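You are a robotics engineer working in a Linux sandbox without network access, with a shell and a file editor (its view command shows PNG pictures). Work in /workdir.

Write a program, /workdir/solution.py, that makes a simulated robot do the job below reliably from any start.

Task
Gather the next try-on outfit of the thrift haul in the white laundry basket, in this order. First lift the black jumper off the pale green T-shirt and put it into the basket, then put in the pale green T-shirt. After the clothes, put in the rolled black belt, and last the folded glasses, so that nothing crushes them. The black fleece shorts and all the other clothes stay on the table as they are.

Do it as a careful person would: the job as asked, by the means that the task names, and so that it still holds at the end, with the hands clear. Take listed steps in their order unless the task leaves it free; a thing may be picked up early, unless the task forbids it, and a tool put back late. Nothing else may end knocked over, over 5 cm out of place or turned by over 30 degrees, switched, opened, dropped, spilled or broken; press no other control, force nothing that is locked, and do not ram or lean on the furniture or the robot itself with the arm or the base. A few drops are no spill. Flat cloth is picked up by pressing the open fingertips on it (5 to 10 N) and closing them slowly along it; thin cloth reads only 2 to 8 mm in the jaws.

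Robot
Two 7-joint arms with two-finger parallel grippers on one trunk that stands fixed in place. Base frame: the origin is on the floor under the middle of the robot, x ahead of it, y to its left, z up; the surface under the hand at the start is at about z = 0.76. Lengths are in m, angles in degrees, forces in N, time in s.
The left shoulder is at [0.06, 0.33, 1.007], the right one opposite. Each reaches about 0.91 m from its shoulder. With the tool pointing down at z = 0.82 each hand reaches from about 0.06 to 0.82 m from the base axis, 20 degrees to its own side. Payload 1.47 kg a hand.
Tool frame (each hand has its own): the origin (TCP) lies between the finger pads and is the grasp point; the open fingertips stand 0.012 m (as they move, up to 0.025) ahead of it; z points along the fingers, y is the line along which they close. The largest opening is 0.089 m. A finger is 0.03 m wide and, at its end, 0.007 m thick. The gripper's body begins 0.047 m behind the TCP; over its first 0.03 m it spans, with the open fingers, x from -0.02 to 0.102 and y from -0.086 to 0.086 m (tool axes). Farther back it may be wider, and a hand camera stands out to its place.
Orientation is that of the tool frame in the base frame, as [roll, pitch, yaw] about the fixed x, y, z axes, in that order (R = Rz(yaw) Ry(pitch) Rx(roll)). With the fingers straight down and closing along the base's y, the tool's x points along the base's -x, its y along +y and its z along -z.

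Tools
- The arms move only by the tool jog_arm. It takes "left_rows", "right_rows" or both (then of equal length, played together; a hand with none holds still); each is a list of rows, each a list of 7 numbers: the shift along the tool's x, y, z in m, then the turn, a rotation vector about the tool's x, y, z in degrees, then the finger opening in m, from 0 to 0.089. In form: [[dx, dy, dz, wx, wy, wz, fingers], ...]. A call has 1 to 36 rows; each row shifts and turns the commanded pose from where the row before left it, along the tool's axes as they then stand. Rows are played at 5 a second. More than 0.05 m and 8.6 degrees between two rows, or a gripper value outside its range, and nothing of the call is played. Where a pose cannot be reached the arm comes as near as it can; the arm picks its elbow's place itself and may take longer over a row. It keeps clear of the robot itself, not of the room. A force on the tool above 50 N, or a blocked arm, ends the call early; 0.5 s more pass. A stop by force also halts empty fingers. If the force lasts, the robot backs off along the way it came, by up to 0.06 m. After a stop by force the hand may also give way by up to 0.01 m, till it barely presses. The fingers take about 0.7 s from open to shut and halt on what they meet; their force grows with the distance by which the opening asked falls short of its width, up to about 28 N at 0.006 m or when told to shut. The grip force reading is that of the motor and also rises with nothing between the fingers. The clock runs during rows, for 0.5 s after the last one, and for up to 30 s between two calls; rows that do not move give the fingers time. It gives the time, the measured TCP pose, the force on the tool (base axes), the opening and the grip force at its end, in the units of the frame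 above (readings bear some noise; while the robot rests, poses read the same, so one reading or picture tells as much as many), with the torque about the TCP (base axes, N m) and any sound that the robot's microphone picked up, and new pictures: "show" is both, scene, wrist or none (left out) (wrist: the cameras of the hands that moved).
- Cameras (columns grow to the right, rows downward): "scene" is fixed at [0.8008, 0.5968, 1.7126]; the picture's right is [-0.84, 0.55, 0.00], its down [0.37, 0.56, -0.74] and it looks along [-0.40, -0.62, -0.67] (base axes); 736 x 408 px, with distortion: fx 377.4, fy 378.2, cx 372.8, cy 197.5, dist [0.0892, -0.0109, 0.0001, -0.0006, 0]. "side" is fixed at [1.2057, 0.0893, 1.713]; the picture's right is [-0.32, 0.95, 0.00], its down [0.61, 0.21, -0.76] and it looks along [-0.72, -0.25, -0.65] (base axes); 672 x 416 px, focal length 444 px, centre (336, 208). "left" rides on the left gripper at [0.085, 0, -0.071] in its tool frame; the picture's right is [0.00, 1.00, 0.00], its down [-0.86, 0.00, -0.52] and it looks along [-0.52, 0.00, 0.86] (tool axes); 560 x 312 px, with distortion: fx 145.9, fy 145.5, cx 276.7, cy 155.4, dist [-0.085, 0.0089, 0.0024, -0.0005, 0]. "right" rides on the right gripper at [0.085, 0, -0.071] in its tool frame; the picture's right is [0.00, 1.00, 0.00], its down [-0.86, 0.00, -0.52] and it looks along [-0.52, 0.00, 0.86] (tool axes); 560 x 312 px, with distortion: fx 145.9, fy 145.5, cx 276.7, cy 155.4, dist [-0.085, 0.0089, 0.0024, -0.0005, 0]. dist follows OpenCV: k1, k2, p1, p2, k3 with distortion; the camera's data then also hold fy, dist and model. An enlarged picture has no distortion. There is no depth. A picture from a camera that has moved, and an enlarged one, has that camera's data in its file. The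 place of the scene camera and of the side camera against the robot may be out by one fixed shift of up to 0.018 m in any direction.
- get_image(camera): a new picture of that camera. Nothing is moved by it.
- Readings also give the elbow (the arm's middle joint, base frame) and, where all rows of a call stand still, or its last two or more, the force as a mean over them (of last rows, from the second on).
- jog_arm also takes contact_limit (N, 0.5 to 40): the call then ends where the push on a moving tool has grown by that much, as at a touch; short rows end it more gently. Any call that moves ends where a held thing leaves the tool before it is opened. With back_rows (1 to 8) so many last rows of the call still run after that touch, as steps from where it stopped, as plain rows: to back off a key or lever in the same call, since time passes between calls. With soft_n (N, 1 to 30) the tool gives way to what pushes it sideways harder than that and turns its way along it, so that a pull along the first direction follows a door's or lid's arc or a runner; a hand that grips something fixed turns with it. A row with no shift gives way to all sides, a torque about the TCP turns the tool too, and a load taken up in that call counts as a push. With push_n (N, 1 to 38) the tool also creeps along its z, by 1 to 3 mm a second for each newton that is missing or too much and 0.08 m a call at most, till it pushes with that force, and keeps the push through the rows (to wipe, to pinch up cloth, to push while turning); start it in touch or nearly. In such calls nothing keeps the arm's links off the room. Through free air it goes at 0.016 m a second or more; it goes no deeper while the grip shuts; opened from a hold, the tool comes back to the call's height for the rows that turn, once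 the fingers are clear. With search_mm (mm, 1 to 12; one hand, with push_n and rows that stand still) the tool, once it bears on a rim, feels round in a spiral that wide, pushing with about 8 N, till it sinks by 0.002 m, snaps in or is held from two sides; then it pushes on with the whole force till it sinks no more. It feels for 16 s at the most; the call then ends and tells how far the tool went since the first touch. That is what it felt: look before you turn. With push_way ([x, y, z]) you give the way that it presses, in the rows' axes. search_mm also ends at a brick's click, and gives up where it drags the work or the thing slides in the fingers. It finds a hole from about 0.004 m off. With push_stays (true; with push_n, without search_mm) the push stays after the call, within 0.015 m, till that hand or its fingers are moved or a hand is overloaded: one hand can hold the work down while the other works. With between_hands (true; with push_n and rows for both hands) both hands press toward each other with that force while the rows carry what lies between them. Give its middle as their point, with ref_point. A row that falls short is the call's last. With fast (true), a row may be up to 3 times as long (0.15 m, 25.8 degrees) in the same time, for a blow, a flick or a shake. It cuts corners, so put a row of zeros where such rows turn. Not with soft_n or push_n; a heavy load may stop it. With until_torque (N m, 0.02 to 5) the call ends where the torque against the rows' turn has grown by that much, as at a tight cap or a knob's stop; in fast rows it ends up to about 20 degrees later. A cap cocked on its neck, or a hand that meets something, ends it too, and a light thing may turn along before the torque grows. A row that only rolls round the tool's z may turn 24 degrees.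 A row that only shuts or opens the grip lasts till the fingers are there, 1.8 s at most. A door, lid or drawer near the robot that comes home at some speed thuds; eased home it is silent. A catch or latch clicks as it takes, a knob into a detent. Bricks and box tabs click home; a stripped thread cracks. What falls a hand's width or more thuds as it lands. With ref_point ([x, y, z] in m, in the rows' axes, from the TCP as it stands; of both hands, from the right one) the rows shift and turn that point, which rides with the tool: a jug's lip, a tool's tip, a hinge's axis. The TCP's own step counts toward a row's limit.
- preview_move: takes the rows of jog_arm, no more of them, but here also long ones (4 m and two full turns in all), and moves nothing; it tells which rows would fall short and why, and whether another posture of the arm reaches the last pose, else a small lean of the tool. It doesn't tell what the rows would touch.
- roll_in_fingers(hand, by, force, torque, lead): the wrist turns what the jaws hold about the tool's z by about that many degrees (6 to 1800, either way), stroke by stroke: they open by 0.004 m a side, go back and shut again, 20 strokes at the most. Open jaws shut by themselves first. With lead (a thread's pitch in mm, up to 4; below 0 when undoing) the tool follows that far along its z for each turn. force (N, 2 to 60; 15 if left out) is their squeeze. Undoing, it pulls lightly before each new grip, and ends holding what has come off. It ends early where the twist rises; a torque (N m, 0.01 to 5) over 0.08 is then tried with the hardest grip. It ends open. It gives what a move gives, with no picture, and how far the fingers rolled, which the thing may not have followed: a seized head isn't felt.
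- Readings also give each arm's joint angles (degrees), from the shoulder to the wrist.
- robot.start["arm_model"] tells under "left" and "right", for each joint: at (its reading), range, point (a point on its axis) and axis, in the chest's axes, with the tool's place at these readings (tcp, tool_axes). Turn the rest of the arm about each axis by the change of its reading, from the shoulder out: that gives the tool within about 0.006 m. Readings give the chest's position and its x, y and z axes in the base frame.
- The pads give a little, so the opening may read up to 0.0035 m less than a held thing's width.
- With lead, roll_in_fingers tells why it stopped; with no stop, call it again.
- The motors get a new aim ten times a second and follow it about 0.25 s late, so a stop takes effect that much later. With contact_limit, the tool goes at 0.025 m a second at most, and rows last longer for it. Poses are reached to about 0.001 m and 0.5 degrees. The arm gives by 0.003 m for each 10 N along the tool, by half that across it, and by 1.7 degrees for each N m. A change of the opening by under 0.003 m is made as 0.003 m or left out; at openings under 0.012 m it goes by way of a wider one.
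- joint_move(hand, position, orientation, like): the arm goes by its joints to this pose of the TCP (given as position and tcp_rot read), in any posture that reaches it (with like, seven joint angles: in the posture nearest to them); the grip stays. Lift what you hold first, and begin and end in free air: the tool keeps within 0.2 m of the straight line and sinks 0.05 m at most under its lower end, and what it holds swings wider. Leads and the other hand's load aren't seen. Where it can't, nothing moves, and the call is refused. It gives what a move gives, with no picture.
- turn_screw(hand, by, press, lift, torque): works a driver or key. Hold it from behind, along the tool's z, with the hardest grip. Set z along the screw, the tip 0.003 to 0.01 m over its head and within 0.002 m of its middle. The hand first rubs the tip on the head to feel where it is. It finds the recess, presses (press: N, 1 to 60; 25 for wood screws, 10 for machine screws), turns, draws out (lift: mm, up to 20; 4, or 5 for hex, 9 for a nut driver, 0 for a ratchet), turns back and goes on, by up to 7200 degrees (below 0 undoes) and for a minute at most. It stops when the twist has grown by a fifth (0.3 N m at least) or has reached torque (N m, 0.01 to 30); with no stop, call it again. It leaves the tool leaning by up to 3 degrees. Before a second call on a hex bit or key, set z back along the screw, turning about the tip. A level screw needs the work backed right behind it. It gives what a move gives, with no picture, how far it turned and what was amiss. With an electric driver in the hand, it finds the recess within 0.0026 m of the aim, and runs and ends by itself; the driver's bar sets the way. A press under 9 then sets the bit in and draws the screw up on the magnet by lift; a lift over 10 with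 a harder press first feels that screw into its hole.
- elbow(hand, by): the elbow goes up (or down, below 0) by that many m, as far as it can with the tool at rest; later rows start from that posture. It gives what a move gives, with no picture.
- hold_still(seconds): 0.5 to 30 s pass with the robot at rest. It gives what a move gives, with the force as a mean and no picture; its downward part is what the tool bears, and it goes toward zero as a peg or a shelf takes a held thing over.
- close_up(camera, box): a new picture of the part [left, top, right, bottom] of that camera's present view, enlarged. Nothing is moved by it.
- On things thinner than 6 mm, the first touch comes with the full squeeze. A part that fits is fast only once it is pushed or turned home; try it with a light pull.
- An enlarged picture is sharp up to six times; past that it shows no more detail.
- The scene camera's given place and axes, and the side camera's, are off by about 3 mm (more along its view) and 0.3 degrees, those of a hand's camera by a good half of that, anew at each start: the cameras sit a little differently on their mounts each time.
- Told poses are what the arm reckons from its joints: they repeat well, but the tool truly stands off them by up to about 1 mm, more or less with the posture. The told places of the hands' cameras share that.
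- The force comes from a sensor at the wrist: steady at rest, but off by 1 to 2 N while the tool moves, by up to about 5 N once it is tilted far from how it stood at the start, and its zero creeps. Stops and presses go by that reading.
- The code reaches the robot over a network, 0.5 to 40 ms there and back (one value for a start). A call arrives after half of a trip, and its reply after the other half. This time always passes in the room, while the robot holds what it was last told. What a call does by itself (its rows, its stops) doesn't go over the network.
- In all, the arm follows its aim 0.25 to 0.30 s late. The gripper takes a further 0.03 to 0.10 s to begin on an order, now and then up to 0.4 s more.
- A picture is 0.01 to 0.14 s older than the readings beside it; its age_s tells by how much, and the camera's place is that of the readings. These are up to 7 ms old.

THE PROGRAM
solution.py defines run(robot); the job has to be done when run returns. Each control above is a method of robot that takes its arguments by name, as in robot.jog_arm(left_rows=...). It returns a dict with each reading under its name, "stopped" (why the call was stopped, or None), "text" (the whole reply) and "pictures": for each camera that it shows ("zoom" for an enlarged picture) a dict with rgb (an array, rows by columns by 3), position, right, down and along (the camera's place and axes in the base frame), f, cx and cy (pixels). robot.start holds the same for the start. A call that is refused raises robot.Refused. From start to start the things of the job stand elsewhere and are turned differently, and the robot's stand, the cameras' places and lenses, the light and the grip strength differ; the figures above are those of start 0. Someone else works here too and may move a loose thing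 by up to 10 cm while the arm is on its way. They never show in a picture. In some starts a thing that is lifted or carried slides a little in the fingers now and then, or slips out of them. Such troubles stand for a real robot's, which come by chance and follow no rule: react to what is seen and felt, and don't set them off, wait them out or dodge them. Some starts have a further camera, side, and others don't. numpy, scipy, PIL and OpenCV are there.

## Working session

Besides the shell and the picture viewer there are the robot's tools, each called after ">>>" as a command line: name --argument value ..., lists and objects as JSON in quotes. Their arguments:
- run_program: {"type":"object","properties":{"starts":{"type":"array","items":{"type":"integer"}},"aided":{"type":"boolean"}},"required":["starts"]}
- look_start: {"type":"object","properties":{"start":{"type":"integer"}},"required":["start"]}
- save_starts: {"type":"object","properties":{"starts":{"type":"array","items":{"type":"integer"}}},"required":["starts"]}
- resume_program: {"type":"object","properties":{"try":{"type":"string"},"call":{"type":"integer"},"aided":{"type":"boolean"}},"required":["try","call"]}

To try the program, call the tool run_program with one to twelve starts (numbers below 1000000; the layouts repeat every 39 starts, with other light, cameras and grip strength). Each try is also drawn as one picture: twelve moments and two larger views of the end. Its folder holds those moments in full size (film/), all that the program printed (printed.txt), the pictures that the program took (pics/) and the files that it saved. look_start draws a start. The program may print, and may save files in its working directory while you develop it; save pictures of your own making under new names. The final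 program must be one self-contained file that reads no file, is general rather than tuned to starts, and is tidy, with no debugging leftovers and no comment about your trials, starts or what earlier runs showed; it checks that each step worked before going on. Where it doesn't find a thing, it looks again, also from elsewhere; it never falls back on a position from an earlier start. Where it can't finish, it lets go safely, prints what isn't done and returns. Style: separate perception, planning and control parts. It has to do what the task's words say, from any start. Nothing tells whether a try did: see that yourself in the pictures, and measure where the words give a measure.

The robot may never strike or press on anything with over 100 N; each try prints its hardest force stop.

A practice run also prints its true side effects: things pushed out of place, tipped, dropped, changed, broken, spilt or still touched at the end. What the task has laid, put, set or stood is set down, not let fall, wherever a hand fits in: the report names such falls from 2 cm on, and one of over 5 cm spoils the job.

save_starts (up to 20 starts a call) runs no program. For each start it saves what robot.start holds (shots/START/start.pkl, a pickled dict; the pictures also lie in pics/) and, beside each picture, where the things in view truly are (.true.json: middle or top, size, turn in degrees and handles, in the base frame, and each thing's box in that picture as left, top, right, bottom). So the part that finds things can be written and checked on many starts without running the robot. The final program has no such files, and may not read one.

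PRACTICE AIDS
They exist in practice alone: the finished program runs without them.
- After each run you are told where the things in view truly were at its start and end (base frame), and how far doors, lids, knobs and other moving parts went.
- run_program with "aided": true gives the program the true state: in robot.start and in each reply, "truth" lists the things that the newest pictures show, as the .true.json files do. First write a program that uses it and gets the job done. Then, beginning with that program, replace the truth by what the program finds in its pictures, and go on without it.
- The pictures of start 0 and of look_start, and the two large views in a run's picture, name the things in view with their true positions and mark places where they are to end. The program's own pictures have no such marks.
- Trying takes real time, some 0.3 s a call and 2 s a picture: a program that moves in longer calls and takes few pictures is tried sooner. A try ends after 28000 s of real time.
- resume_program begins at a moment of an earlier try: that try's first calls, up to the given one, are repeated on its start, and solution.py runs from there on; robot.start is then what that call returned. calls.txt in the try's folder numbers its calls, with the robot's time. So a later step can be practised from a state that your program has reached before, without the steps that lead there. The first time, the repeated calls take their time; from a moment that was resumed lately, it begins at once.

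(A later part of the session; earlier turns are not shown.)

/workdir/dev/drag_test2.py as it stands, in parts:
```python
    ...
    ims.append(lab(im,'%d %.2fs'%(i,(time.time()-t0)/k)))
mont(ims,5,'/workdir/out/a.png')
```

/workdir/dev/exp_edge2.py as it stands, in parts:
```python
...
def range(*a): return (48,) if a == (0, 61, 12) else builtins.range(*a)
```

View /workdir/runs/027_start112/film.png

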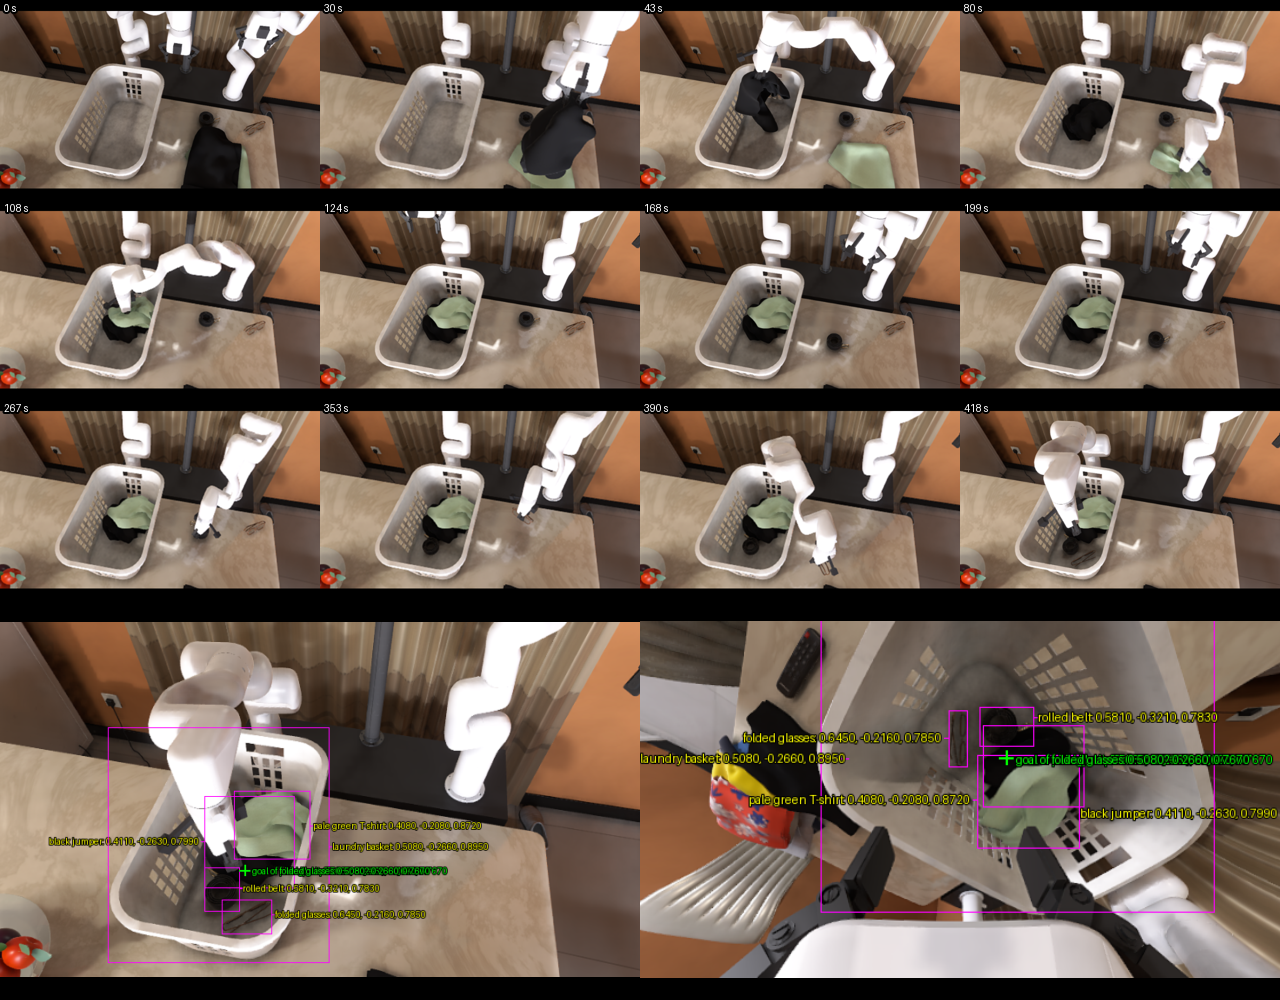

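```bash
cd /workdir && sed -n 1330,1680p solution.py
```

```text
        return np.array(self.reading[f"{hand}_{name}"])

    def tool(self, hand):
        return Rotation.from_euler("xyz", self.read(hand, "tcp_rot"), degrees=True).as_matrix()

    def _view(self, camera, picture):
        view = View(picture, on_hand=camera in HANDS)
        for hand, model in self.models.items():
            centres = model.spheres(self.read(hand, "joint angles"))[0]
            shown = model.sphere_link < (5 if hand == camera else 7)
            view.hide_spheres(centres[shown], model.sphere_radius[shown] + 0.008)
            if hand == camera:
                view.hide_gripper(self.read(hand, "position"), self.tool(hand), float(self.read(hand, "opening")))
        return view

    def first_views(self):
        return {camera: self._view(camera, self.robot.start["pictures"][camera]) for camera in self.cameras}

    def view(self, camera):
        return self._view(camera, self.robot.get_image(camera=camera)["pictures"][camera])

    def all_views(self):
        return {camera: self.view(camera) for camera in self.cameras}

    def sharp_views(self, camera, centre, radius, strips):
        """A whole picture, then enlarged strips that cover a circle on the table."""
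        whole = self.view(camera)
        circle = at_height(np.asarray(centre) + radius * heading(np.arange(0, 360, 15)), TABLE_Z + 0.02)
        pixels = np.clip(whole.project(circle)[0], 0, whole.size)
        (left, top), (right, bottom) = pixels.min(axis=0), pixels.max(axis=0)
        height = max((bottom - top) / strips + 4, 0.8 * (right - left) * whole.size[1] / whole.size[0], 56)
        size = np.minimum(height * whole.size / whole.size[1], whole.size)
        views = [whole]
        for row in top + (bottom - top) * (np.arange(strips) + 0.5) / strips:
            corner = np.clip(np.array([(left + right) / 2, row]) - size / 2, 0, whole.size - size)
            reply = self.robot.close_up(camera=camera, box=[int(edge) for edge in (*corner, *(corner + size))])
            views.append(self._view(camera, reply["pictures"]["zoom"]))
        return views


class Arm:
    """Moves one arm through stances and works its gripper."""

    def __init__(self, rig, hand):
        self.rig, self.model, self.hand = rig, rig.models[hand], hand
        self.opening = WIDE_OPEN
        self.empty_below = None       # while holding: the width under which the jaws count as empty
        self.stance = None
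        self._note_stance()

    @property
    def point(self):
        return self.rig.read(self.hand, "position")

    @property
    def tool(self):
        return self.rig.tool(self.hand)

    @property
    def joints(self):
        return self.rig.read(self.hand, "joint angles")

    @property
    def width(self):
        return float(self.rig.read(self.hand, "opening"))

    @property
    def holding(self):
        return self.empty_below is not None

    def _play(self, rows, **options):
        """Plays rows; tells why they were stopped, if they were."""
        stopped = None
        for part in np.array_split(np.asarray(rows, float), -(-len(rows) // 36)):
            stopped = self.rig.act("jog_arm", **{f"{self.hand}_rows": part.tolist()}, **options)
            if stopped:
                break
        return stopped

    def _rows(self, poses, step=0.049, turn=8.5):
        """Rows that lead from the present pose through pairs of a point and tool axes."""
        point, tool, rows = self.point, self.tool, []
        for aim, aim_tool in poses:
            rotation = Rotation.from_matrix(tool.T @ aim_tool).as_rotvec(degrees=True)
            parts = int(max(np.linalg.norm(aim - point) / step, np.linalg.norm(rotation) / turn)) + 1
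            shift = (aim - point) / parts
            for _ in range(parts):
                rows.append([*(tool.T @ shift), *(rotation / parts), self.opening])
                tool = tool @ Rotation.from_rotvec(rotation / parts, degrees=True).as_matrix()
            point = aim
        return rows

    def _sweep_rows(self, stance, step, turn):
        way = zip(*self.model.sweep(self.stance, stance, step, turn))
        return self._rows((point, self.model.orientation(point, lean, roll)) for point, lean, roll in way)

    def _note_stance(self):
        """Takes the stance from the readings, after a move that did not end where it was aimed."""
        level = turn_z(-self.model.polar(self.point)[0]) @ self.tool
        lean = np.degrees(np.arctan2(level[0, 2], -level[2, 2]))
        closing = (turn_y(lean) @ level)[:, 1]
        roll = OWN_SIDE[self.hand] * (bearing(closing) - 90.0) - 180.0
        self.stance = Stance(self.point, float(lean), float(self.joints[6] + wrapped(roll - self.joints[6])))

    def _arrive(self, stance, stopped, may_touch=False):
        """Checks that the hand still holds what it held, and that it is where it was sent."""
        missed = np.linalg.norm(self.point - stance.point) > 0.025
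        self.stance = stance
        if stopped or missed:
            if self.holding:
                self.rig.act("hold_still", seconds=0.8)
            self._note_stance()
        if self.holding and self.width < self.empty_below:
            self.empty_below = None
            raise Slipped(f"the {self.hand} hand is empty")
        if missed and not (stopped and may_touch):
            raise Trouble(f"the {self.hand} hand did not get where it was sent ({stopped or 'it fell short'})")

    def glide(self, stance, step=0.04):
        """Goes to a stance on a way round the shoulder."""
        self._arrive(stance, self._play(self._sweep_rows(stance, step, 7.0)))

    def feel(self, stance, force):
        """Goes slowly toward a stance; tells whether it met that force on the way."""
        stopped = self._play(self._sweep_rows(stance, 0.005, 1.5), contact_limit=force)
        self._arrive(stance, stopped, may_touch=True)
        return bool(stopped)

    def at_height(self, z):
        return self.model.stance(at_height(self.stance.point, z), self.stance.lean, self.stance.roll)

    def rise(self, z, step=0.04):
        self.glide(self.at_height(z), step)

    def feel_down(self, z, force):
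        return self.feel(self.at_height(z), force)

    def shift(self, offset, step=0.01):
        self.glide(self.model.shifted(self.stance, offset), step)

    def draw(self, stroke, force):
        """Reaches in from the present stance, presses on a thing and draws it out; tells whether it was felt."""
        stance, tool = self.stance, stroke.tool
        self._play(self._rows([(stance.point, tool)], turn=5.0))
        self._play(self._rows([(stroke.start + stroke.above * UP, tool)], 0.01), contact_limit=6.0)
        felt = bool(self._play(self._rows([(stroke.start - 0.02 * UP, tool)], 0.005), contact_limit=2.5))
        if felt:
            rows = [[0.0] * 6 + [self.opening]] * 5 + self._rows([(at_height(stroke.end, self.point[2]), tool)], 0.008)
            self._play(rows, push_n=force, push_way=(tool.T @ -UP).tolist())
        back = [(at_height(self.point, stroke.start[2] + stroke.above), tool), (stance.point, tool),
                (stance.point, self.model.orientation(stance.point, stance.lean, stance.roll))]
        self._arrive(stance, self._play(self._rows(back, 0.015, 5.0)))
        return felt

    def swing_to_joints(self, joints):
        """Goes by the joints through free air; tells whether the robot accepted that."""
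        tcp, tool = self.model.forward(joints)
        orientation = Rotation.from_matrix(tool[0]).as_euler("xyz", degrees=True)
        try:
            stopped = self.rig.act("joint_move", hand=self.hand, position=tcp[0].tolist(),
                                   orientation=orientation.tolist(), like=joints.tolist())
        except self.rig.robot.Refused:
            return False
        self._note_stance()
        self._arrive(Stance(tcp[0], self.stance.lean, self.stance.roll), stopped)
        return True

    def swing(self, stance):
        """Goes by the joints to the elbow-up posture; the last stretch toward a straight elbow is glided."""
        bent = self.model.drawn_in(stance)
        joints = self.model.upright_joints(bent.point, bent.lean, bent.roll)
        if np.isnan(joints).any() or not self.swing_to_joints(joints):
            return False
        self.stance = bent
        if bent is not stance:
            self.glide(stance)
        return True

    def straighten(self):
        """Brings the elbow back up where gliding has let it drift aside."""
        upright = self.model.upright_joints(self.stance.point, self.stance.lean, self.stance.roll)
        drift = np.linalg.norm(self.model.spheres(self.joints) - self.model.spheres(upright), axis=-1).max()
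        if drift > 0.02 and not self.swing(self.stance):
            self.rig.act("elbow", hand=self.hand, by=0.2)

    def set_jaws(self, opening, rows=1):
        openings = np.linspace(min(self.width, WIDE_OPEN), opening, rows + 1)[1:].clip(0, WIDE_OPEN)
        self.opening, self.empty_below = opening, None
        self._play([[0.0] * 6 + [each] for each in openings])

    def grip(self, least, most):
        """Shuts the jaws on a thing and checks that they hold something of a fitting width."""
        self.set_jaws(0.0, rows=2)
        self._hold(least, most)

    def pinch_cloth(self, force):
        """Presses the open fingertips on cloth and draws them together along it."""
        openings = [WIDE_OPEN] * 4 + list(np.linspace(0.08, 0.0, 9)) + [0.0]
        self.opening = 0.0
        self._play([[0.0] * 6 + [each] for each in openings], push_n=force, push_way=(self.tool.T @ -UP).tolist())
        self.stance = Stance(self.point, self.stance.lean, self.stance.roll)
        self._hold(0.0012, 0.06)

    def _hold(self, least, most):
        if not least < self.width < most:
            raise Trouble(f"the {self.hand} jaws shut to {self.width:.3f} m")
        self.empty_below = min(least, 0.008)


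# ---------------------------------------------------------------------------
# The job
# ---------------------------------------------------------------------------

@dataclass
class Garment:
    name: str
    colour: str
    find: object       # (view, basket) -> pinches
    hang: float        # how far it may hang under the fingers
    press: float
    firm: float        # a pinch that is thinner than this is apt to slip


@dataclass
class Item:
    name: str
    find: object       # (views, centre, half, basket) -> sightings
    grasps: object     # sighting -> grasps
    settle: float      # the force with which it is set down
    is_last: bool = False


class Moved(Trouble):
    """A thing is no longer where the plan has it; a sighting tells where it is, if that was seen well."""

    def __init__(self, message, sighting=None):
        super().__init__(message)
        self.sighting = sighting


class Missing(Moved):
    """A thing that was sighted from afar does not show from close by."""


class Hunt:
    """What the attempts at one small thing have shown so far."""

    def __init__(self):
        self.place = None          # where it was last
        self.sighting = None       # a sighting that makes a new search needless
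        self.false_leads = []      # places that have come to nothing
        self.failed = []           # plans that have not worked
        self.detours = 0           # how often it has been brought to another place on the table
        self.may_be_in = False     # whether it has slipped close to the basket's mouth

    def doubts(self, thing):
        return sum(distance(thing.xy, lead) < 0.04 for lead in self.false_leads)


class Job:
    """Takes the four steps in their order; each looks, acts, checks, and tries anew where it failed."""

    ATTEMPTS = 16
    LOOK_ABOVE = 0.132
    LAST_LOOK_ABOVE = 0.037
    TABLE_PARTS = (("left", (0.42, 0.14)), ("right", (0.40, -0.05)), ("left", (0.36, 0.36)),
                   ("left", (0.66, 0.20)), ("right", (0.62, -0.30)), ("right", (0.34, -0.50)))

    def __init__(self, robot):
        self.rig = Rig(robot)
        self.arms = {hand: Arm(self.rig, hand) for hand in HANDS}
        self.planner = Planner(self.rig.models)
        self.pile = Pile()
        self.first_views = self.rig.first_views()
        self.watch = None
        self.free_table = np.empty((0, 2))
        self.knows_contents = False

    @property
    def basket(self):
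        return self.planner.basket

    def run(self):
        """Does the steps in their order; gives the names of the things that are not in the basket."""
        steps = [(self.gather_garment, Garment("black jumper", "black", self.pile.jumper, 0.55, 9.0, 0.006)),
                 (self.gather_garment, Garment("pale green T-shirt", "green", self.pile.t_shirt, 0.45, 8.0, 0.0025)),
                 (self.gather_item, Item("rolled belt", find_belts, grasps_of_belt, 5.0)),
                 (self.gather_item, Item("folded glasses", find_glasses, grasps_of_glasses, 3.0, is_last=True))]
        done = 0
        try:
            if self.locate_basket():
                while done < len(steps) and steps[done][0](steps[done][1]):
                    done += 1
        except Exception as error:    # whatever ends the job, the hands have to let go safely
            print(f"Had to stop: {error!r}")
        self.clear_hands()
        return [thing.name for _, thing in steps[done:]]

    # -- travelling -----------------------------------------------------------

    def clear_rim(self, arm):
        if arm.point[2] < HOVER_Z - 0.01:
            arm.rise(HOVER_Z)

    def travel(self, arm, stance, load=()):
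        """Rises over the rim, then goes over to a stance that is itself above the rim."""
        self.clear_rim(arm)
        goal = arm.model.upright_joints(stance.point, stance.lean, stance.roll)
        if np.abs(goal - arm.joints).max() < 1.5:
            return
        way = np.linspace(arm.joints, goal, 25)
        too_near = self.basket and self.planner.joint_clearance(arm.hand, way, load).min() < Planner.MARGIN
        if too_near or not arm.swing(stance):
            arm.glide(stance)
            arm.straighten()

    def hover(self, arm, stance, load=()):
        self.travel(arm, arm.model.stance(at_height(stance.point, HOVER_Z), stance.lean, stance.roll), load)

    def rest(self, hand):
        arm = self.arms[hand]
        self.clear_rim(arm)
        if np.abs(arm.joints - REST_JOINTS[hand]).max() > 8 and not arm.swing_to_joints(REST_JOINTS[hand]):
            arm.glide(arm.model.stance(arm.model.forward(REST_JOINTS[hand])[0][0], 20.0, 0.0))

    def take_turn(self, hand):
        """Sends the other hand out of the way and gives the one whose turn it is."""
        self.rest(OTHER[hand])
        return self.arms[hand]

    def look_at(self, hand, xy, z=TABLE_Z, height=1.34):
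        self.travel(self.take_turn(hand), self.planner.viewpoint(hand, at_height(xy, z), height))

    def let_go(self, arm, home=None):
        """Sets down what a hand still holds, where it came from if that can be reached, and lifts the open hand."""
        try:
            if arm.holding and home is not None and distance(arm.point, home.point) > 0.03:
                self.hover(arm, home)
        except Trouble:
            pass
        try:
            if arm.holding:
                arm.feel_down(TABLE_Z + 0.015, 4.0)
        except Trouble:
            pass
        arm.set_jaws(WIDE_OPEN, rows=2)
        self.clear_rim(arm)

    def clear_hands(self):
        for hand in sorted(HANDS, key=lambda each: self.arms[each].point[2]):
            try:
```

```bash
cd /workdir && sed -n 1680,1990p solution.py
```

```text
            try:
                if self.arms[hand].opening < WIDE_OPEN:
                    self.let_go(self.arms[hand])
                self.clear_rim(self.arms[hand])
            except (Trouble, self.rig.robot.Refused) as trouble:
                print(f"The {hand} hand could not be taken clear: {trouble}")

    # -- the basket -----------------------------------------------------------

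    def locate_basket(self):
        """Finds the basket, from other places if need be, and then takes its exact place from right above it."""
        views = self.first_views
        for hand, xy in (("right", (0.5, -0.35)), ("right", (0.5, -0.65)), ("left", (0.55, 0.1)), (None, None)):
            basket, fit = find_basket(list(views.values()), np.array([0.55, -0.2]), 0.6)
            if fit > 0.45:
                self.planner.basket = basket
                self.look_at("right", basket.centre, Basket.RIM_Z, 1.40)
                views = self.rig.all_views()
                basket, fit = find_basket([views["right"]], basket.centre, 0.15)
                if fit > 0.5:
                    self.planner.basket, self.watch = basket, BasketWatch(basket, views)
                    return True
            if hand:
                self.look_at(hand, xy, Basket.RIM_Z, 1.42)
                views = self.rig.all_views()
        return False

    def watch_basket(self):
        """Tells whether the basket has been moved, and takes note of its new place."""
        for camera in self.watch.seen_as:
            basket = self.watch.place(camera, self.rig.view(camera), self.basket.centre)
            if basket:
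                moved = distance(basket.centre, self.basket.centre) > 0.008 or abs(basket.yaw - self.basket.yaw) > 2.5
                if moved:
                    self.planner.basket = basket
                return moved
        return False

    # -- the clothes ----------------------------------------------------------

    def gather_garment(self, garment):
        pinches = garment.find(self.first_views["left"], self.basket) if self.pile.place is None else []
        for attempt in range(self.ATTEMPTS):
            pinches = pinches or self.search_garment(garment)
            plan = self.planner.garment(pinches, garment.hang)
            if plan is None:
                return False
            arm, pinches = self.take_turn(plan.hand), []
            try:
                self.pinch_up(arm, plan, garment, garment.firm if attempt < 2 else 0.0)
            except Trouble:
                self.let_go(arm)
                if plan.take.point[2] < Basket.RIM_Z:
                    continue
            try:
                if arm.holding:
                    self.lay_in_basket(arm, plan, garment)
            except Trouble:
                self.let_go(arm, plan.take)
            inside, pinches = self.inspect_basket(plan.hand, garment)
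            if inside and not pinches:
                return True
        return False

    def search_garment(self, garment):
        known = [] if self.pile.place is None else [("left", self.pile.place - [0.08, 0.0])]
        for hand, xy in known + list(self.TABLE_PARTS):
            self.look_at(hand, xy)
            pinches = garment.find(self.rig.view(hand), self.basket)
            if pinches:
                return pinches
        return []

    def pinch_up(self, arm, plan, garment, firm):
        take = plan.take
        on_rim = take.point[2] > Basket.RIM_Z
        self.hover(arm, take)
        if not on_rim and not covers(self.rig.view(arm.hand), take.point, garment.colour):
            self.pile.forget_if_untouched()
            raise Moved(f"the {garment.name} is not under the hand")
        arm.glide(Stance(take.point + 0.06 * UP, take.lean, take.roll))
        if not arm.feel_down(Basket.RIM_Z - 0.01 if on_rim else TABLE_Z + 0.004, 3.0):
            raise Trouble("the fingertips felt nothing")
        self.pile.touched = True
        arm.pinch_cloth(5.0 if on_rim else garment.press)
        arm.rise(arm.point[2] + 0.12, step=0.02)
        if arm.width < firm and not on_rim:
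            raise Trouble(f"the jaws hold too little of the {garment.name}")

    def lay_in_basket(self, arm, plan, garment):
        model, entry, put = arm.model, plan.entry, plan.put
        arm.rise(min(max(TABLE_Z + garment.hang + 0.05, arm.point[2]), model.ceiling(arm.point)), step=0.03)
        angle, out, _ = model.polar(arm.point)
        arm.glide(model.stance(model.place(angle, min(out, model.polar(entry.point)[1]), entry.point[2])), step=0.03)
        if garment.colour == "black" and self.pile.t_shirt_gone(self.rig.all_views().values(), self.basket):
            raise Trouble("the T-shirt has come up with the jumper")
        if self.watch_basket():
            entry, put = self.laying(arm, garment)
        arm.glide(entry, step=0.03)
        arm.glide(model.stance(at_height(put.point, HOVER_Z + 0.04), put.lean, put.roll), step=0.03)
        arm.straighten()
        if self.watch_basket():
            entry, put = self.laying(arm, garment)
            arm.glide(entry, step=0.03)
            arm.glide(model.stance(at_height(put.point, HOVER_Z + 0.04), put.lean, put.roll), step=0.03)
        arm.glide(model.stance(at_height(put.point, Basket.RIM_Z - 0.07), put.lean, put.roll), step=0.03)
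        arm.feel(put, 4.0)
        arm.set_jaws(WIDE_OPEN)
        self.clear_rim(arm)

    def laying(self, arm, garment):
        laying = self.planner.laying(arm.hand, garment.hang)
        if laying is None:
            raise Moved("the basket is out of this hand's reach")
        return laying[:2]

    def inspect_basket(self, hand, garment):
        """Whether a garment shows in the basket, and pinches on what of it lies over the rim."""
        self.look_at(hand, self.basket.centre, Basket.RIM_Z - 0.05, 1.38)
        self.watch_basket()
        area, over_rim = cloth_in_basket(self.rig.view(hand), self.basket, garment.colour)
        return area > 0.008, over_rim

    # -- the belt and the glasses ---------------------------------------------

    def gather_item(self, item):
        if not self.knows_contents:
            self.look_at("right", self.basket.centre, Basket.RIM_Z, 1.40)
            self.watch_basket()
            self.planner.contents, self.planner.claim = Contents(self.rig.view("right"), self.basket), None
        if not item.is_last:
            self.planner.keep_room_for_glasses()
        hunt = Hunt()
        for _ in range(self.ATTEMPTS):
            thing = hunt.sighting or self.search_item(item, hunt)
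            if thing is None and (hunt.may_be_in or not hunt.false_leads):
                return hunt.may_be_in
            if thing is None:
                hunt.false_leads = []
            elif self.attempt_item(item, thing, hunt):
                return True
        return False

    def attempt_item(self, item, thing, hunt):
        """Takes a sighted thing into the basket, or to a better place on the table; tells whether it is in."""
        hunt.place, hunt.sighting, hunt.may_be_in = thing.xy, None, False
        plan = self.planner.small_thing(thing, item.grasps(thing), self.free_table, hunt.failed, hunt.detours)
        if plan is None:
            hunt.false_leads.append(thing.xy)
            return False
        arm = self.take_turn(plan.hand)
        try:
            if plan.kind == "drag":
                self.drag(arm, plan)
            else:
                self.home_in(arm, plan, item, thing)
                self.pick_up(arm, plan)
                plan = self.set_down(arm, plan, item)
        except Trouble as trouble:
            is_in = self.note_trouble(trouble, arm, plan, hunt)
            self.let_go(arm, plan.take)
            return is_in
        hunt.place = plan.put.point[:2]
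        if plan.kind != "basket":
            hunt.detours += 1
            return False
        self.planner.note_laid(thing, plan)
        self.knows_contents = True
        return True

    def note_trouble(self, trouble, arm, plan, hunt):
        """Notes what a failed attempt means for the next; tells whether the thing was left within the basket."""
        beyond_mouth = np.inf if arm.holding else self.basket.outside(arm.point, Basket.MOUTH)
        hunt.may_be_in = beyond_mouth < 0.08
        if isinstance(trouble, Slipped) or hunt.may_be_in:
            hunt.place = arm.point[:2]
        if isinstance(trouble, Missing):
            hunt.false_leads.append(hunt.place)
        if isinstance(trouble, Moved):
            hunt.sighting = trouble.sighting
        if not isinstance(trouble, Slipped):
            hunt.failed.append(plan)
        return beyond_mouth < 0 and arm.point[2] < HOVER_Z - 0.03

    def search_item(self, item, hunt):
        """Looks where the thing was last, then at one part of the table after the other."""
        place = hunt.place
        known = [] if place is None else [(hand, place) for hand in (HANDS if place[1] > -0.1 else HANDS[::-1])]
        for hand, xy in known[:1] + list(self.TABLE_PARTS[:1]) + known[1:] + list(self.TABLE_PARTS[1:]):
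            self.look_at(hand, xy)
            self.watch_basket()
            views = self.rig.sharp_views(hand, xy, 0.40, 2)
            thing = min(item.find(views, xy, 0.45, self.basket), key=hunt.doubts, default=None)
            if thing and hunt.doubts(thing) < 2:
                self.free_table = free_places(views[0], thing, self.pile.outline, self.basket)
                return thing
        return None

    def home_in(self, arm, plan, item, thing):
        """Comes down over a thing in two stages, and fits the plan to where it lies."""
        self.hover(arm, plan.take)
        planned = thing.xy
        for above in [self.LOOK_ABOVE] + 3 * [self.LAST_LOOK_ABOVE]:
            high = above == self.LOOK_ABOVE
            aim = self.planner.landing(plan)
            arm.glide(arm.model.stance(at_height(aim.point, thing.top + above), aim.lean, aim.roll), step=0.03)
            views = self.rig.sharp_views(arm.hand, thing.xy, 0.12, 1) if high else [self.rig.view(arm.hand)]
            fresh = min(item.find(views, thing.xy, 0.22, self.basket), key=lambda each: distance(each.xy, thing.xy),
                        default=None)
            if fresh is None:
                raise (Missing if high else Moved)(f"the {item.name} is not under the hand")
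            turn = wrapped(fresh.angle - thing.angle, thing.period) if high else 0.0
            if distance(fresh.xy, planned) > 0.03 or abs(turn) > 30 or fresh.on_edge != thing.on_edge:
                trusted = high and distance(fresh.xy, planned) < 0.03
                raise Moved(f"the {item.name} lies otherwise than planned", fresh if trusted else None)
            settled = thing.on_edge or (not high and distance(fresh.xy, thing.xy) < 0.004)
            self.planner.follow(plan, thing.xy, fresh.xy, turn)
            thing = replace(fresh, angle=thing.angle + turn)
            if settled:
                return
        raise Moved(f"the {item.name} does not lie still")

    def drag(self, arm, plan):
        self.hover(arm, plan.take)
        arm.set_jaws(0.02)
        arm.glide(plan.take, step=0.03)
        if not arm.draw(plan.stroke, 5.0):
            raise Moved("the fingertips felt nothing")
        self.clear_rim(arm)
        arm.set_jaws(WIDE_OPEN)

    def pick_up(self, arm, plan):
        landing, lead_in = self.planner.landing(plan), plan.grasp.lead_in
        arm.glide(arm.model.stance(at_height(landing.point, arm.point[2]), landing.lean, landing.roll), step=0.01)
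        if arm.feel(landing, 3.0) and arm.point[2] > landing.point[2] + 0.008:
            raise Trouble("a finger came down on the thing")
        if lead_in is not None:
            arm.set_jaws(0.062, rows=4)
            slide = -lead_in / np.linalg.norm(lead_in) * slide_onto_roll(arm.width)
            arm.set_jaws(WIDE_OPEN)
            arm.shift(slide, step=0.006)
        arm.grip(*plan.grasp.widths)
        arm.rise(arm.point[2] + 0.07, step=0.015)

    def carry(self, arm, plan):
        """Brings a held thing over its place: low over the table as far as that goes, and high only over the rim."""
        load = self.planner.load_in_tool(arm.hand, plan.take, plan.grasp)
        put, is_low = plan.put, arm.point[2] < TABLE_Z + 0.12
        if plan.kind == "relay":
            above = Stance(at_height(put.point, plan.take.point[2] + 0.07), put.lean, put.roll)
            if not is_low or self.planner.way_clearance(arm.hand, arm.stance, above, load) < 2 * Planner.MARGIN:
                self.hover(arm, put, load)
            arm.glide(above, step=0.02)
            return
        if is_low and self.basket.outside(arm.point, Basket.MOUTH) > 0:
            beside = self.planner.lifting_place(arm.hand, arm.stance, put, load, self.free_table)
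            if beside:
                arm.glide(beside, step=0.02)
        self.hover(arm, put, load)

    def set_down(self, arm, plan, item):
        """Carries a thing over, beds it down and frees the fingers; gives the plan that it came to follow."""
        for _ in range(3):
            self.carry(arm, plan)
            if plan.kind == "basket" and self.watch_basket():
                plan = self.replan(plan)
                continue
            put = plan.put
            if plan.kind == "basket":
                arm.glide(arm.model.stance(at_height(put.point, Basket.RIM_Z + 0.02), put.lean, put.roll), step=0.03)
            if not arm.feel(Stance(at_height(put.point, TABLE_Z + 0.012), put.lean, put.roll), item.settle):
                raise Trouble("nothing took the weight")
            if plan.kind == "basket" and self.watch_basket():
                plan = self.replan(plan)
                continue
            self.release(arm, plan)
            return plan
        raise Moved("the basket does not stand still")

    def replan(self, plan):
        held = (plan.hand, plan.take, plan.grasp, 0.0)
        plan = self.planner.setting(*held) or self.planner.relay(*held, self.free_table)
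        if plan is None:
            raise Moved("the basket is out of this hand's reach")
        return plan

    def release(self, arm, plan):
        """Opens the jaws and draws them off the thing; a squeeze above it shows whether it has stayed behind."""
        low, held = arm.stance, arm.width
        backing = self.planner.backing_in_tool(arm.hand, plan.take, plan.grasp)
        for _ in range(3):
            arm.set_jaws(min(held + 0.03, WIDE_OPEN), rows=3)
            if backing.any():
                arm.shift(arm.tool @ backing + 0.004 * UP, step=0.006)
            arm.rise(arm.point[2] + 0.075, step=0.012)
            arm.set_jaws(held - 0.015)
            if arm.width < held - 0.008:
                arm.opening = WIDE_OPEN
                self.clear_rim(arm)
                return
            arm.feel(low, 4.0)
        raise Trouble("the thing does not leave the jaws")


def run(robot):
    left_out = Job(robot).run()
    print("Not in the basket: " + ", ".join(left_out) + "." if left_out else "All four things are in the basket.")
```

```bash
cd /workdir && python - <<'E'
import cv2, numpy as np, glob
ims=[]
for d in sorted(glob.glob('runs/027_start*')):
    im=cv2.imread(d+'/film.png'); h=im.shape[0]
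    part=im[622:978, 640:]
    part=cv2.resize(part,(520,290),interpolation=cv2.INTER_AREA)
    cv2.putText(part,d[-3:],(5,25),cv2.FONT_HERSHEY_SIMPLEX,0.9,(0,0,255),2)
    ims.append(part)
rows=[np.hstack(ims[i:i+3]) for i in range(0,12,3)]
cv2.imwrite('out/a.png',np.vstack(rows))
E
for d in runs/027_start*; do echo "== $d"; awk '{t=$2; if($4=="hold_still") printf "H%s(#%s) ", t, $1} END{print " end", t}' $d/calls.txt; done
```

```text
== runs/027_start112
H51.6(#29) H109.2(#55) H159.3(#89) H192.6(#113) H228.6(#139) H268.1(#164) H322.9(#197) H358.1(#222) H410.3(#252)  end 417.7
== runs/027_start113
H55.5(#32) H113.6(#61) H163.4(#94) H219.9(#126) H262.3(#153) H309.5(#182)  end 316.7
== runs/027_start114
H102.2(#54) H190.9(#109) H227.6(#134) H278.1(#163)  end 285.8
== runs/027_start115
H109.2(#55) H176.2(#104) H232.8(#136) H288.3(#169)  end 295.6
== runs/027_start116
H49.8(#28) H111.5(#56) H154.0(#87) H189.4(#111) H244.3(#143) H282.4(#168) H311.9(#191) H358.7(#221)  end 365.5
== runs/027_start117
H54.6(#30) H114.0(#57) H161.5(#90) H217.4(#124) H251.5(#149) H297.7(#178)  end 304.8
== runs/027_start118
H54.1(#28) H113.4(#56) H172.7(#95) H232.0(#129)  end 240.0
== runs/027_start119
H39.1(#16) H90.9(#44) H147.2(#74) H189.0(#107) H223.7(#133) H285.6(#169) H323.9(#194) H373.4(#225)  end 381.4
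== runs/027_start120
H52.6(#28) H114.3(#56) H171.1(#94) H220.6(#132) H271.6(#162)  end 279.5
== runs/027_start121
H53.4(#29) H106.7(#55) H170.5(#94) H207.4(#119) H252.3(#147)  end 259.6
== runs/027_start122
H53.4(#30) H105.6(#57) H166.4(#96) H202.3(#121) H251.1(#151)  end 258.3
== runs/027_start123
H50.7(#28) H111.9(#57) H228.7(#127) H266.1(#152) H311.9(#181)  end 319.2
```

View /workdir/out/a.png

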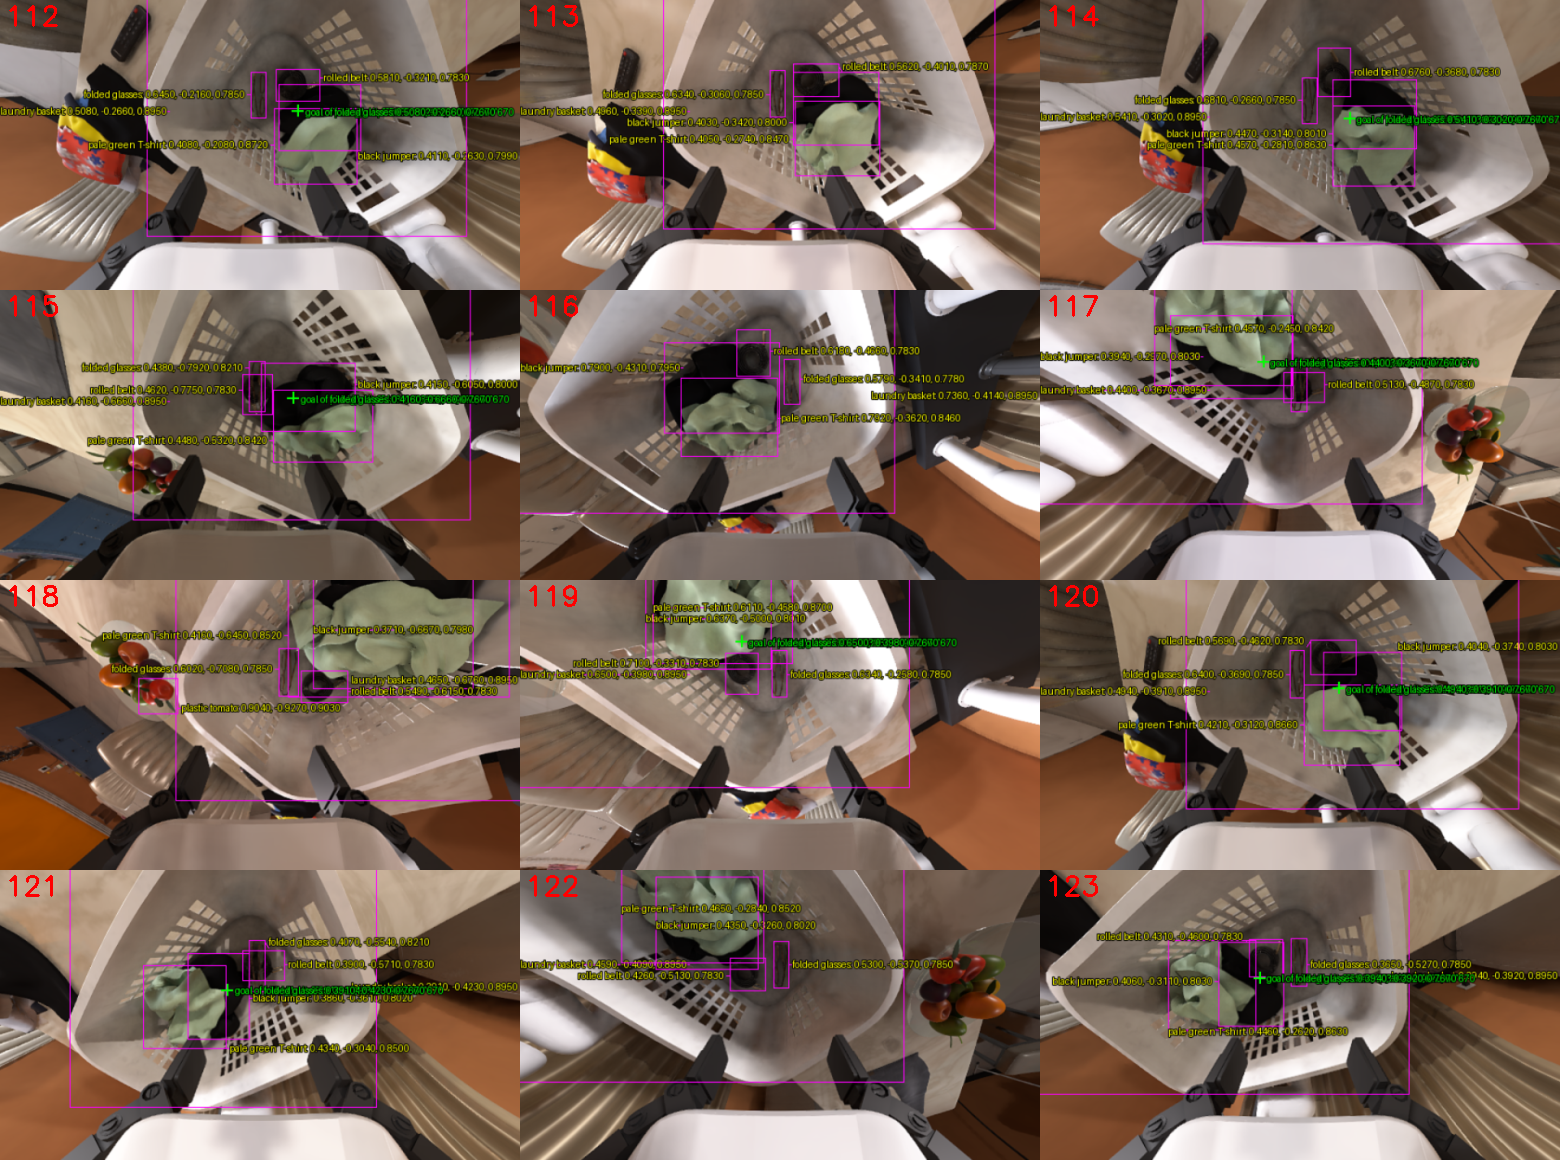

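```bash
cd /workdir && python - <<'E'
import glob
for d in sorted(glob.glob('runs/027_start*')):
    rows=[l.split() for l in open(d+'/calls.txt')]
    t=[float(r[1]) for r in rows]; n=[r[3] for r in rows]
    ab={'jog_arm':'j','joint_move':'M','get_image':'i','close_up':'z','hold_still':'H','elbow':'e'}
    print('==',d[-3:])
    for i,x in enumerate(n):
        if x=='hold_still':
            s=' '.join(f"{ab[n[k]]}{t[k]-t[k-1]:.1f}" if n[k] not in('get_image','close_up') else ab[n[k]] for k in range(i-4,min(i+9,len(n))))
            print('  ',i+1,t[i],s)
E
```

```text
== 112
   29 51.6 j0.9 i j2.6 j5.0 H1.3 j1.4 j2.1 M2.3 j0.7 i i M1.6 j1.6
   55 109.2 j1.0 i j2.8 j4.0 H1.3 j1.6 j2.3 M2.3 j1.7 i i M3.1 M2.2
   89 159.3 j2.2 j1.1 j1.6 j3.1 H1.4 j1.5 j2.2 M2.8 M1.8 j0.8 i i z
   113 192.6 j2.2 j1.7 j1.6 j2.1 H1.4 j1.7 j2.2 M1.6 j0.8 i i z z
   139 228.6 j1.7 j1.6 j1.7 j2.5 H1.3 j1.8 M2.9 M2.6 j1.6 i i z z
   164 268.1 j1.7 j1.6 j5.2 j3.8 H1.3 j1.2 j1.4 j2.0 j0.9 j2.0 M2.4 i i
   197 322.9 i j1.8 j6.2 j5.9 H1.4 i j1.7 j1.3 j2.0 j1.0 j2.0 M2.0 M1.8
   222 358.1 j1.9 j1.5 j3.8 j3.8 H1.4 j1.7 j2.0 j1.2 j2.0 M2.8 i i z
   252 410.3 i j1.8 j6.2 j5.3 H1.3 i j2.2 j1.9 j1.2 j2.0
== 113
   32 55.5 i i j2.7 j4.6 H1.3 j1.4 j2.9 M2.2 j0.8 i i M1.7 j1.5
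   61 113.6 i i j2.6 j4.6 H1.3 j1.3 j2.1 M1.5 j0.7 i i M3.2 M2.1
   94 163.4 j1.3 j1.5 j6.8 j3.8 H1.3 j1.1 j1.4 j1.9 j1.0 j1.9 M2.2 i i
   126 219.9 i j1.9 j6.1 j5.8 H1.3 i j1.6 j1.3 j2.0 j0.9 j2.0 M4.3 M2.5
   153 262.3 j1.5 j1.6 j6.5 j3.7 H1.4 j1.7 j1.9 j1.2 j1.9 M2.4 i i z
   182 309.5 i j1.9 j6.2 j5.3 H1.4 i j2.1 j2.0 j1.1 j2.0
== 114
   54 102.2 j0.8 i j2.6 j4.1 H1.3 j1.4 j1.9 M1.5 j0.9 i i M3.1 M2.7
   109 190.9 i j1.9 j6.2 j6.0 H1.3 i j1.7 j1.3 j2.0 j0.9 j2.0 M2.8 M2.5
   134 227.6 j1.5 j1.6 j3.9 j3.5 H1.3 j1.8 j1.9 j1.2 j2.0 M2.5 i i z
   163 278.1 i j2.0 j6.2 j5.2 H1.3 i j2.2 j2.0 j1.1 j2.4
== 115
   55 109.2 M1.4 i j2.6 j4.9 H1.4 j1.3 j2.0 M2.1 j1.6 i i M1.0 j1.0
   104 176.2 j2.2 j1.1 j1.6 j2.4 H1.3 j1.7 j2.2 M2.6 M2.4 j0.7 i i z
   136 232.8 i j1.8 j6.2 j5.9 H1.3 i j1.6 j1.3 j2.0 j1.0 j2.0 M3.4 M1.7
   169 288.3 i j1.8 j6.2 j3.6 H1.3 i j2.1 j2.0 j1.2 j1.9
== 116
   28 49.8 j4.0 i j2.9 j4.5 H1.3 j1.4 j2.0 M1.7 j1.6 i i M2.9 M2.4
   56 111.5 j2.9 i j2.6 j4.8 H1.4 j1.3 j2.8 M2.4 j1.6 i i M1.1 j1.0
   87 154.0 j1.4 j2.2 j1.7 j2.0 H1.4 j1.6 j2.1 M3.0 M2.1 j0.8 i i z
   111 189.4 j0.9 j2.2 j1.3 j1.6 H1.4 j1.5 j2.6 M2.2 M2.0 j0.8 i i z
   143 244.3 i j1.9 j7.0 j5.6 H1.3 i j1.6 j1.4 j2.0 j1.2 j2.1 M2.9 M2.5
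   168 282.4 j1.6 j1.6 j5.2 j3.5 H1.4 j1.8 j1.9 j1.2 j2.0 M2.1 j0.8 i i
   191 311.9 j0.9 j2.6 j1.6 j1.8 H1.4 j1.5 j2.0 M2.1 M2.8 j0.7 i i z
   221 358.7 i j1.9 j6.2 j3.8 H1.3 i j1.9 j1.9 j1.2 j1.8
== 117
   30 54.6 j0.8 i j2.6 j4.8 H1.3 j1.4 j2.8 M1.6 j0.8 i i M1.6 j0.7
   57 114.0 j0.8 i j2.7 j4.8 H1.3 j1.4 j2.0 M1.5 j0.7 i i M3.3 M2.0
   90 161.5 j1.2 j1.6 j2.9 j3.8 H1.3 j1.2 j1.3 j2.0 j1.0 j2.0 M2.2 j1.0 i
   124 217.4 i j1.8 j6.2 j5.9 H1.3 i j1.6 j1.3 j2.0 j1.0 j2.0 M1.9 M1.8
   149 251.5 j1.6 j1.6 j4.8 j3.3 H1.3 j1.8 j2.0 j1.1 j2.0 M2.3 i i z
   178 297.7 i j1.8 j6.2 j3.5 H1.3 i j2.2 j2.0 j1.1 j1.8
== 118
   28 54.1 M2.2 i j2.7 j4.6 H1.3 j1.4 j2.0 M2.0 j0.8 i i M2.0 M2.7
   56 113.4 M2.3 i j2.7 j5.0 H1.3 j1.3 j2.0 M1.2 j0.8 i i M1.1 j1.0
   95 172.7 i j2.6 j6.1 j6.1 H1.3 i j1.6 j1.4 j1.9 j1.0 j2.0 M2.7 M2.6
   129 232.0 i j1.9 j6.3 j5.4 H1.3 i j2.2 j1.9 j1.2 j2.7
== 119
   16 39.1 j3.1 j10.5 j2.0 j5.8 H1.3 j1.5 j2.2 M2.5 M1.5 j0.9 i M2.7 M3.0
   44 90.9 j3.9 i j2.6 j4.2 H1.4 j1.1 j1.9 M1.5 j1.5 i i M1.8 M2.3
   74 147.2 j0.7 i j2.6 j4.5 H1.3 j1.5 j2.0 M1.5 j0.9 i i M1.0 j0.8
   107 189.0 j1.1 j1.5 j2.4 j1.3 H1.4 j1.7 j1.5 M2.0 M2.5 j1.5 i i z
   133 223.7 j1.1 j1.5 j2.2 j3.7 H1.3 j1.1 j1.4 j1.9 j1.0 j1.9 M1.9 j0.9 i
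   169 285.6 i j2.0 j6.1 j6.0 H1.3 i j2.3 j1.4 j1.9 j0.9 j2.0 M3.7 M2.5
   194 323.9 j1.5 j1.6 j5.1 j3.4 H1.3 j1.8 j1.9 j1.1 j2.0 M2.1 j0.7 i i
   225 373.4 i j1.9 j6.3 j5.0 H1.4 i j2.2 j1.9 j1.1 j2.8
== 120
   28 52.6 M1.5 i j2.8 j4.5 H1.3 j1.4 j1.9 M2.5 j0.7 i i M2.8 M2.3
   56 114.3 M2.1 i j2.6 j4.0 H1.3 j1.4 j1.9 M1.9 j0.7 i i M1.1 j0.7
   94 171.1 i j1.8 j6.2 j5.9 H1.3 i j1.6 j1.4 j1.9 j1.2 j1.9 M2.0 M1.7
   132 220.6 j1.5 j1.6 j5.7 j3.5 H1.3 j1.8 j2.1 j1.1 j2.0 M2.4 j0.9 i i
   162 271.6 i j2.0 j6.1 j5.2 H1.4 i j2.1 j1.9 j1.2 j2.7
== 121
   29 53.4 j0.9 i j2.7 j5.1 H1.3 j1.1 j2.1 M1.5 j0.9 i i M2.7 j1.6
   55 106.7 j0.9 i j2.7 j4.7 H1.3 j1.4 j2.1 M2.3 j0.8 i i M3.4 M2.0
   94 170.5 i j2.7 j6.2 j4.8 H1.3 i j1.6 j1.4 j2.0 j0.9 j2.0 M2.0 M1.8
   119 207.4 j1.8 j1.6 j5.4 j3.7 H1.3 j1.8 j2.0 j1.1 j2.0 M2.6 i i z
   147 252.3 i j1.8 j6.2 j3.7 H1.3 i j2.2 j2.0 j1.1 j2.0
== 122
   30 53.4 j0.9 i j2.6 j5.0 H1.3 j1.4 j2.7 M2.3 j0.8 i i M1.6 j0.7
   57 105.6 j0.9 i j2.7 j4.0 H1.3 j1.4 j2.8 M1.5 j1.1 i i M2.6 M2.1
   96 166.4 i j2.1 j6.1 j3.6 H1.3 i j1.6 j1.3 j2.0 j0.9 j1.8 M2.8 M1.7
   121 202.3 j1.6 j1.6 j5.3 j3.5 H1.3 j1.8 j2.1 j1.1 j2.0 M2.3 j0.8 i i
   151 251.1 i j1.8 j6.9 j4.9 H1.3 i j2.2 j1.9 j1.2 j1.9
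== 123
   28 50.7 M1.9 i j2.7 j4.5 H1.3 j1.4 j1.9 M1.7 j1.0 i i M2.8 M2.5
   57 111.9 j3.8 j3.1 j2.3 j3.7 H1.3 j1.3 j2.4 M2.2 j0.8 i i M3.3 M2.0
   127 228.7 i j1.8 j6.1 j5.3 H1.3 i j1.5 j1.4 j1.9 j1.0 j1.9 M2.7 M1.8
   152 266.1 j1.7 j1.6 j6.4 j3.6 H1.3 j1.7 j2.0 j1.1 j2.0 M2.2 i i z
   181 311.9 i j1.7 j6.2 j5.3 H1.3 i j2.2 j1.9 j1.1 j2.1
```

```bash
cd /workdir && cat > dev/pauses.py <<'E'
"""pauses.py RUN -> call patterns round each hold_still, classified"""
import glob, sys
ab={'jog_arm':'j','joint_move':'M','get_image':'i','close_up':'z','hold_still':'H','elbow':'e'}
for d in sorted(glob.glob(f'/workdir/runs/{sys.argv[1]}_start*')):
    rows=[l.split() for l in open(d+'/calls.txt')]
    t=[float(r[1]) for r in rows]; n=[ab.get(r[3],r[3]) for r in rows]
    out=[]
    for i,x in enumerate(n):
        if x!='H': continue
        after=''.join(n[i+1:i+6]); before=''.join(n[i-4:i])
        if after.startswith('ijjj'): k='basket'
        elif after.startswith('jjjj'): k='relay'
        elif before[1]=='i' and t[i-1]-t[i-2]>3: k='garment'
        else: k='OTHER['+' '.join(n[q]+(f'{t[q]-t[q-1]:.1f}' if n[q] in 'jM' else '') for q in range(i-4,min(i+7,len(n))))+']'
        out.append(f'{t[i]:.0f}s#{i+1}:{k}')
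    print(d.split('start')[-1], len(n), f'{t[-1]:.0f}s', ' | '.join(out))
E
python dev/pauses.py 027; md5sum solution.py
```

```text
112 257 418s 52s#29:garment | 109s#55:garment | 159s#89:OTHER[j2.2 j1.1 j1.6 j3.1 H j1.5 j2.2 M2.8 M1.8 j0.8 i] | 193s#113:OTHER[j2.2 j1.7 j1.6 j2.1 H j1.7 j2.2 M1.6 j0.8 i i] | 229s#139:OTHER[j1.7 j1.6 j1.7 j2.5 H j1.8 M2.9 M2.6 j1.6 i i] | 268s#164:relay | 323s#197:basket | 358s#222:relay | 410s#252:basket
113 187 317s 56s#32:garment | 114s#61:garment | 163s#94:relay | 220s#126:basket | 262s#153:relay | 310s#182:basket
114 168 286s 102s#54:garment | 191s#109:basket | 228s#134:relay | 278s#163:basket
115 174 296s 109s#55:garment | 176s#104:OTHER[j2.2 j1.1 j1.6 j2.4 H j1.7 j2.2 M2.6 M2.4 j0.7 i] | 233s#136:basket | 288s#169:basket
116 226 366s 50s#28:garment | 112s#56:garment | 154s#87:OTHER[j1.4 j2.2 j1.7 j2.0 H j1.6 j2.1 M3.0 M2.1 j0.8 i] | 189s#111:OTHER[j0.9 j2.2 j1.3 j1.6 H j1.5 j2.6 M2.2 M2.0 j0.8 i] | 244s#143:basket | 282s#168:relay | 312s#191:OTHER[j0.9 j2.6 j1.6 j1.8 H j1.5 j2.0 M2.1 M2.8 j0.7 i] | 359s#221:basket
117 183 305s 55s#30:garment | 114s#57:garment | 162s#90:relay | 217s#124:basket | 252s#149:relay | 298s#178:basket
118 134 240s 54s#28:garment | 113s#56:garment | 173s#95:basket | 232s#129:basket
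119 230 381s 39s#16:OTHER[j3.1 j10.5 j2.0 j5.8 H j1.5 j2.2 M2.5 M1.5 j0.9 i] | 91s#44:garment | 147s#74:garment | 189s#107:OTHER[j1.1 j1.5 j2.4 j1.3 H j1.7 j1.5 M2.0 M2.5 j1.5 i] | 224s#133:relay | 286s#169:basket | 324s#194:relay | 373s#225:basket
120 167 280s 53s#28:garment | 114s#56:garment | 171s#94:basket | 221s#132:relay | 272s#162:basket
121 152 260s 53s#29:garment | 107s#55:garment | 170s#94:basket | 207s#119:relay | 252s#147:basket
122 156 258s 53s#30:garment | 106s#57:garment | 166s#96:basket | 202s#121:relay | 251s#151:basket
123 186 319s 51s#28:garment | 112s#57:OTHER[j3.8 j3.1 j2.3 j3.7 H j1.3 j2.4 M2.2 j0.8 i i] | 229s#127:basket | 266s#152:relay | 312s#181:basket
628afa9ca89a29eec101054891cc42ea  solution.py
```

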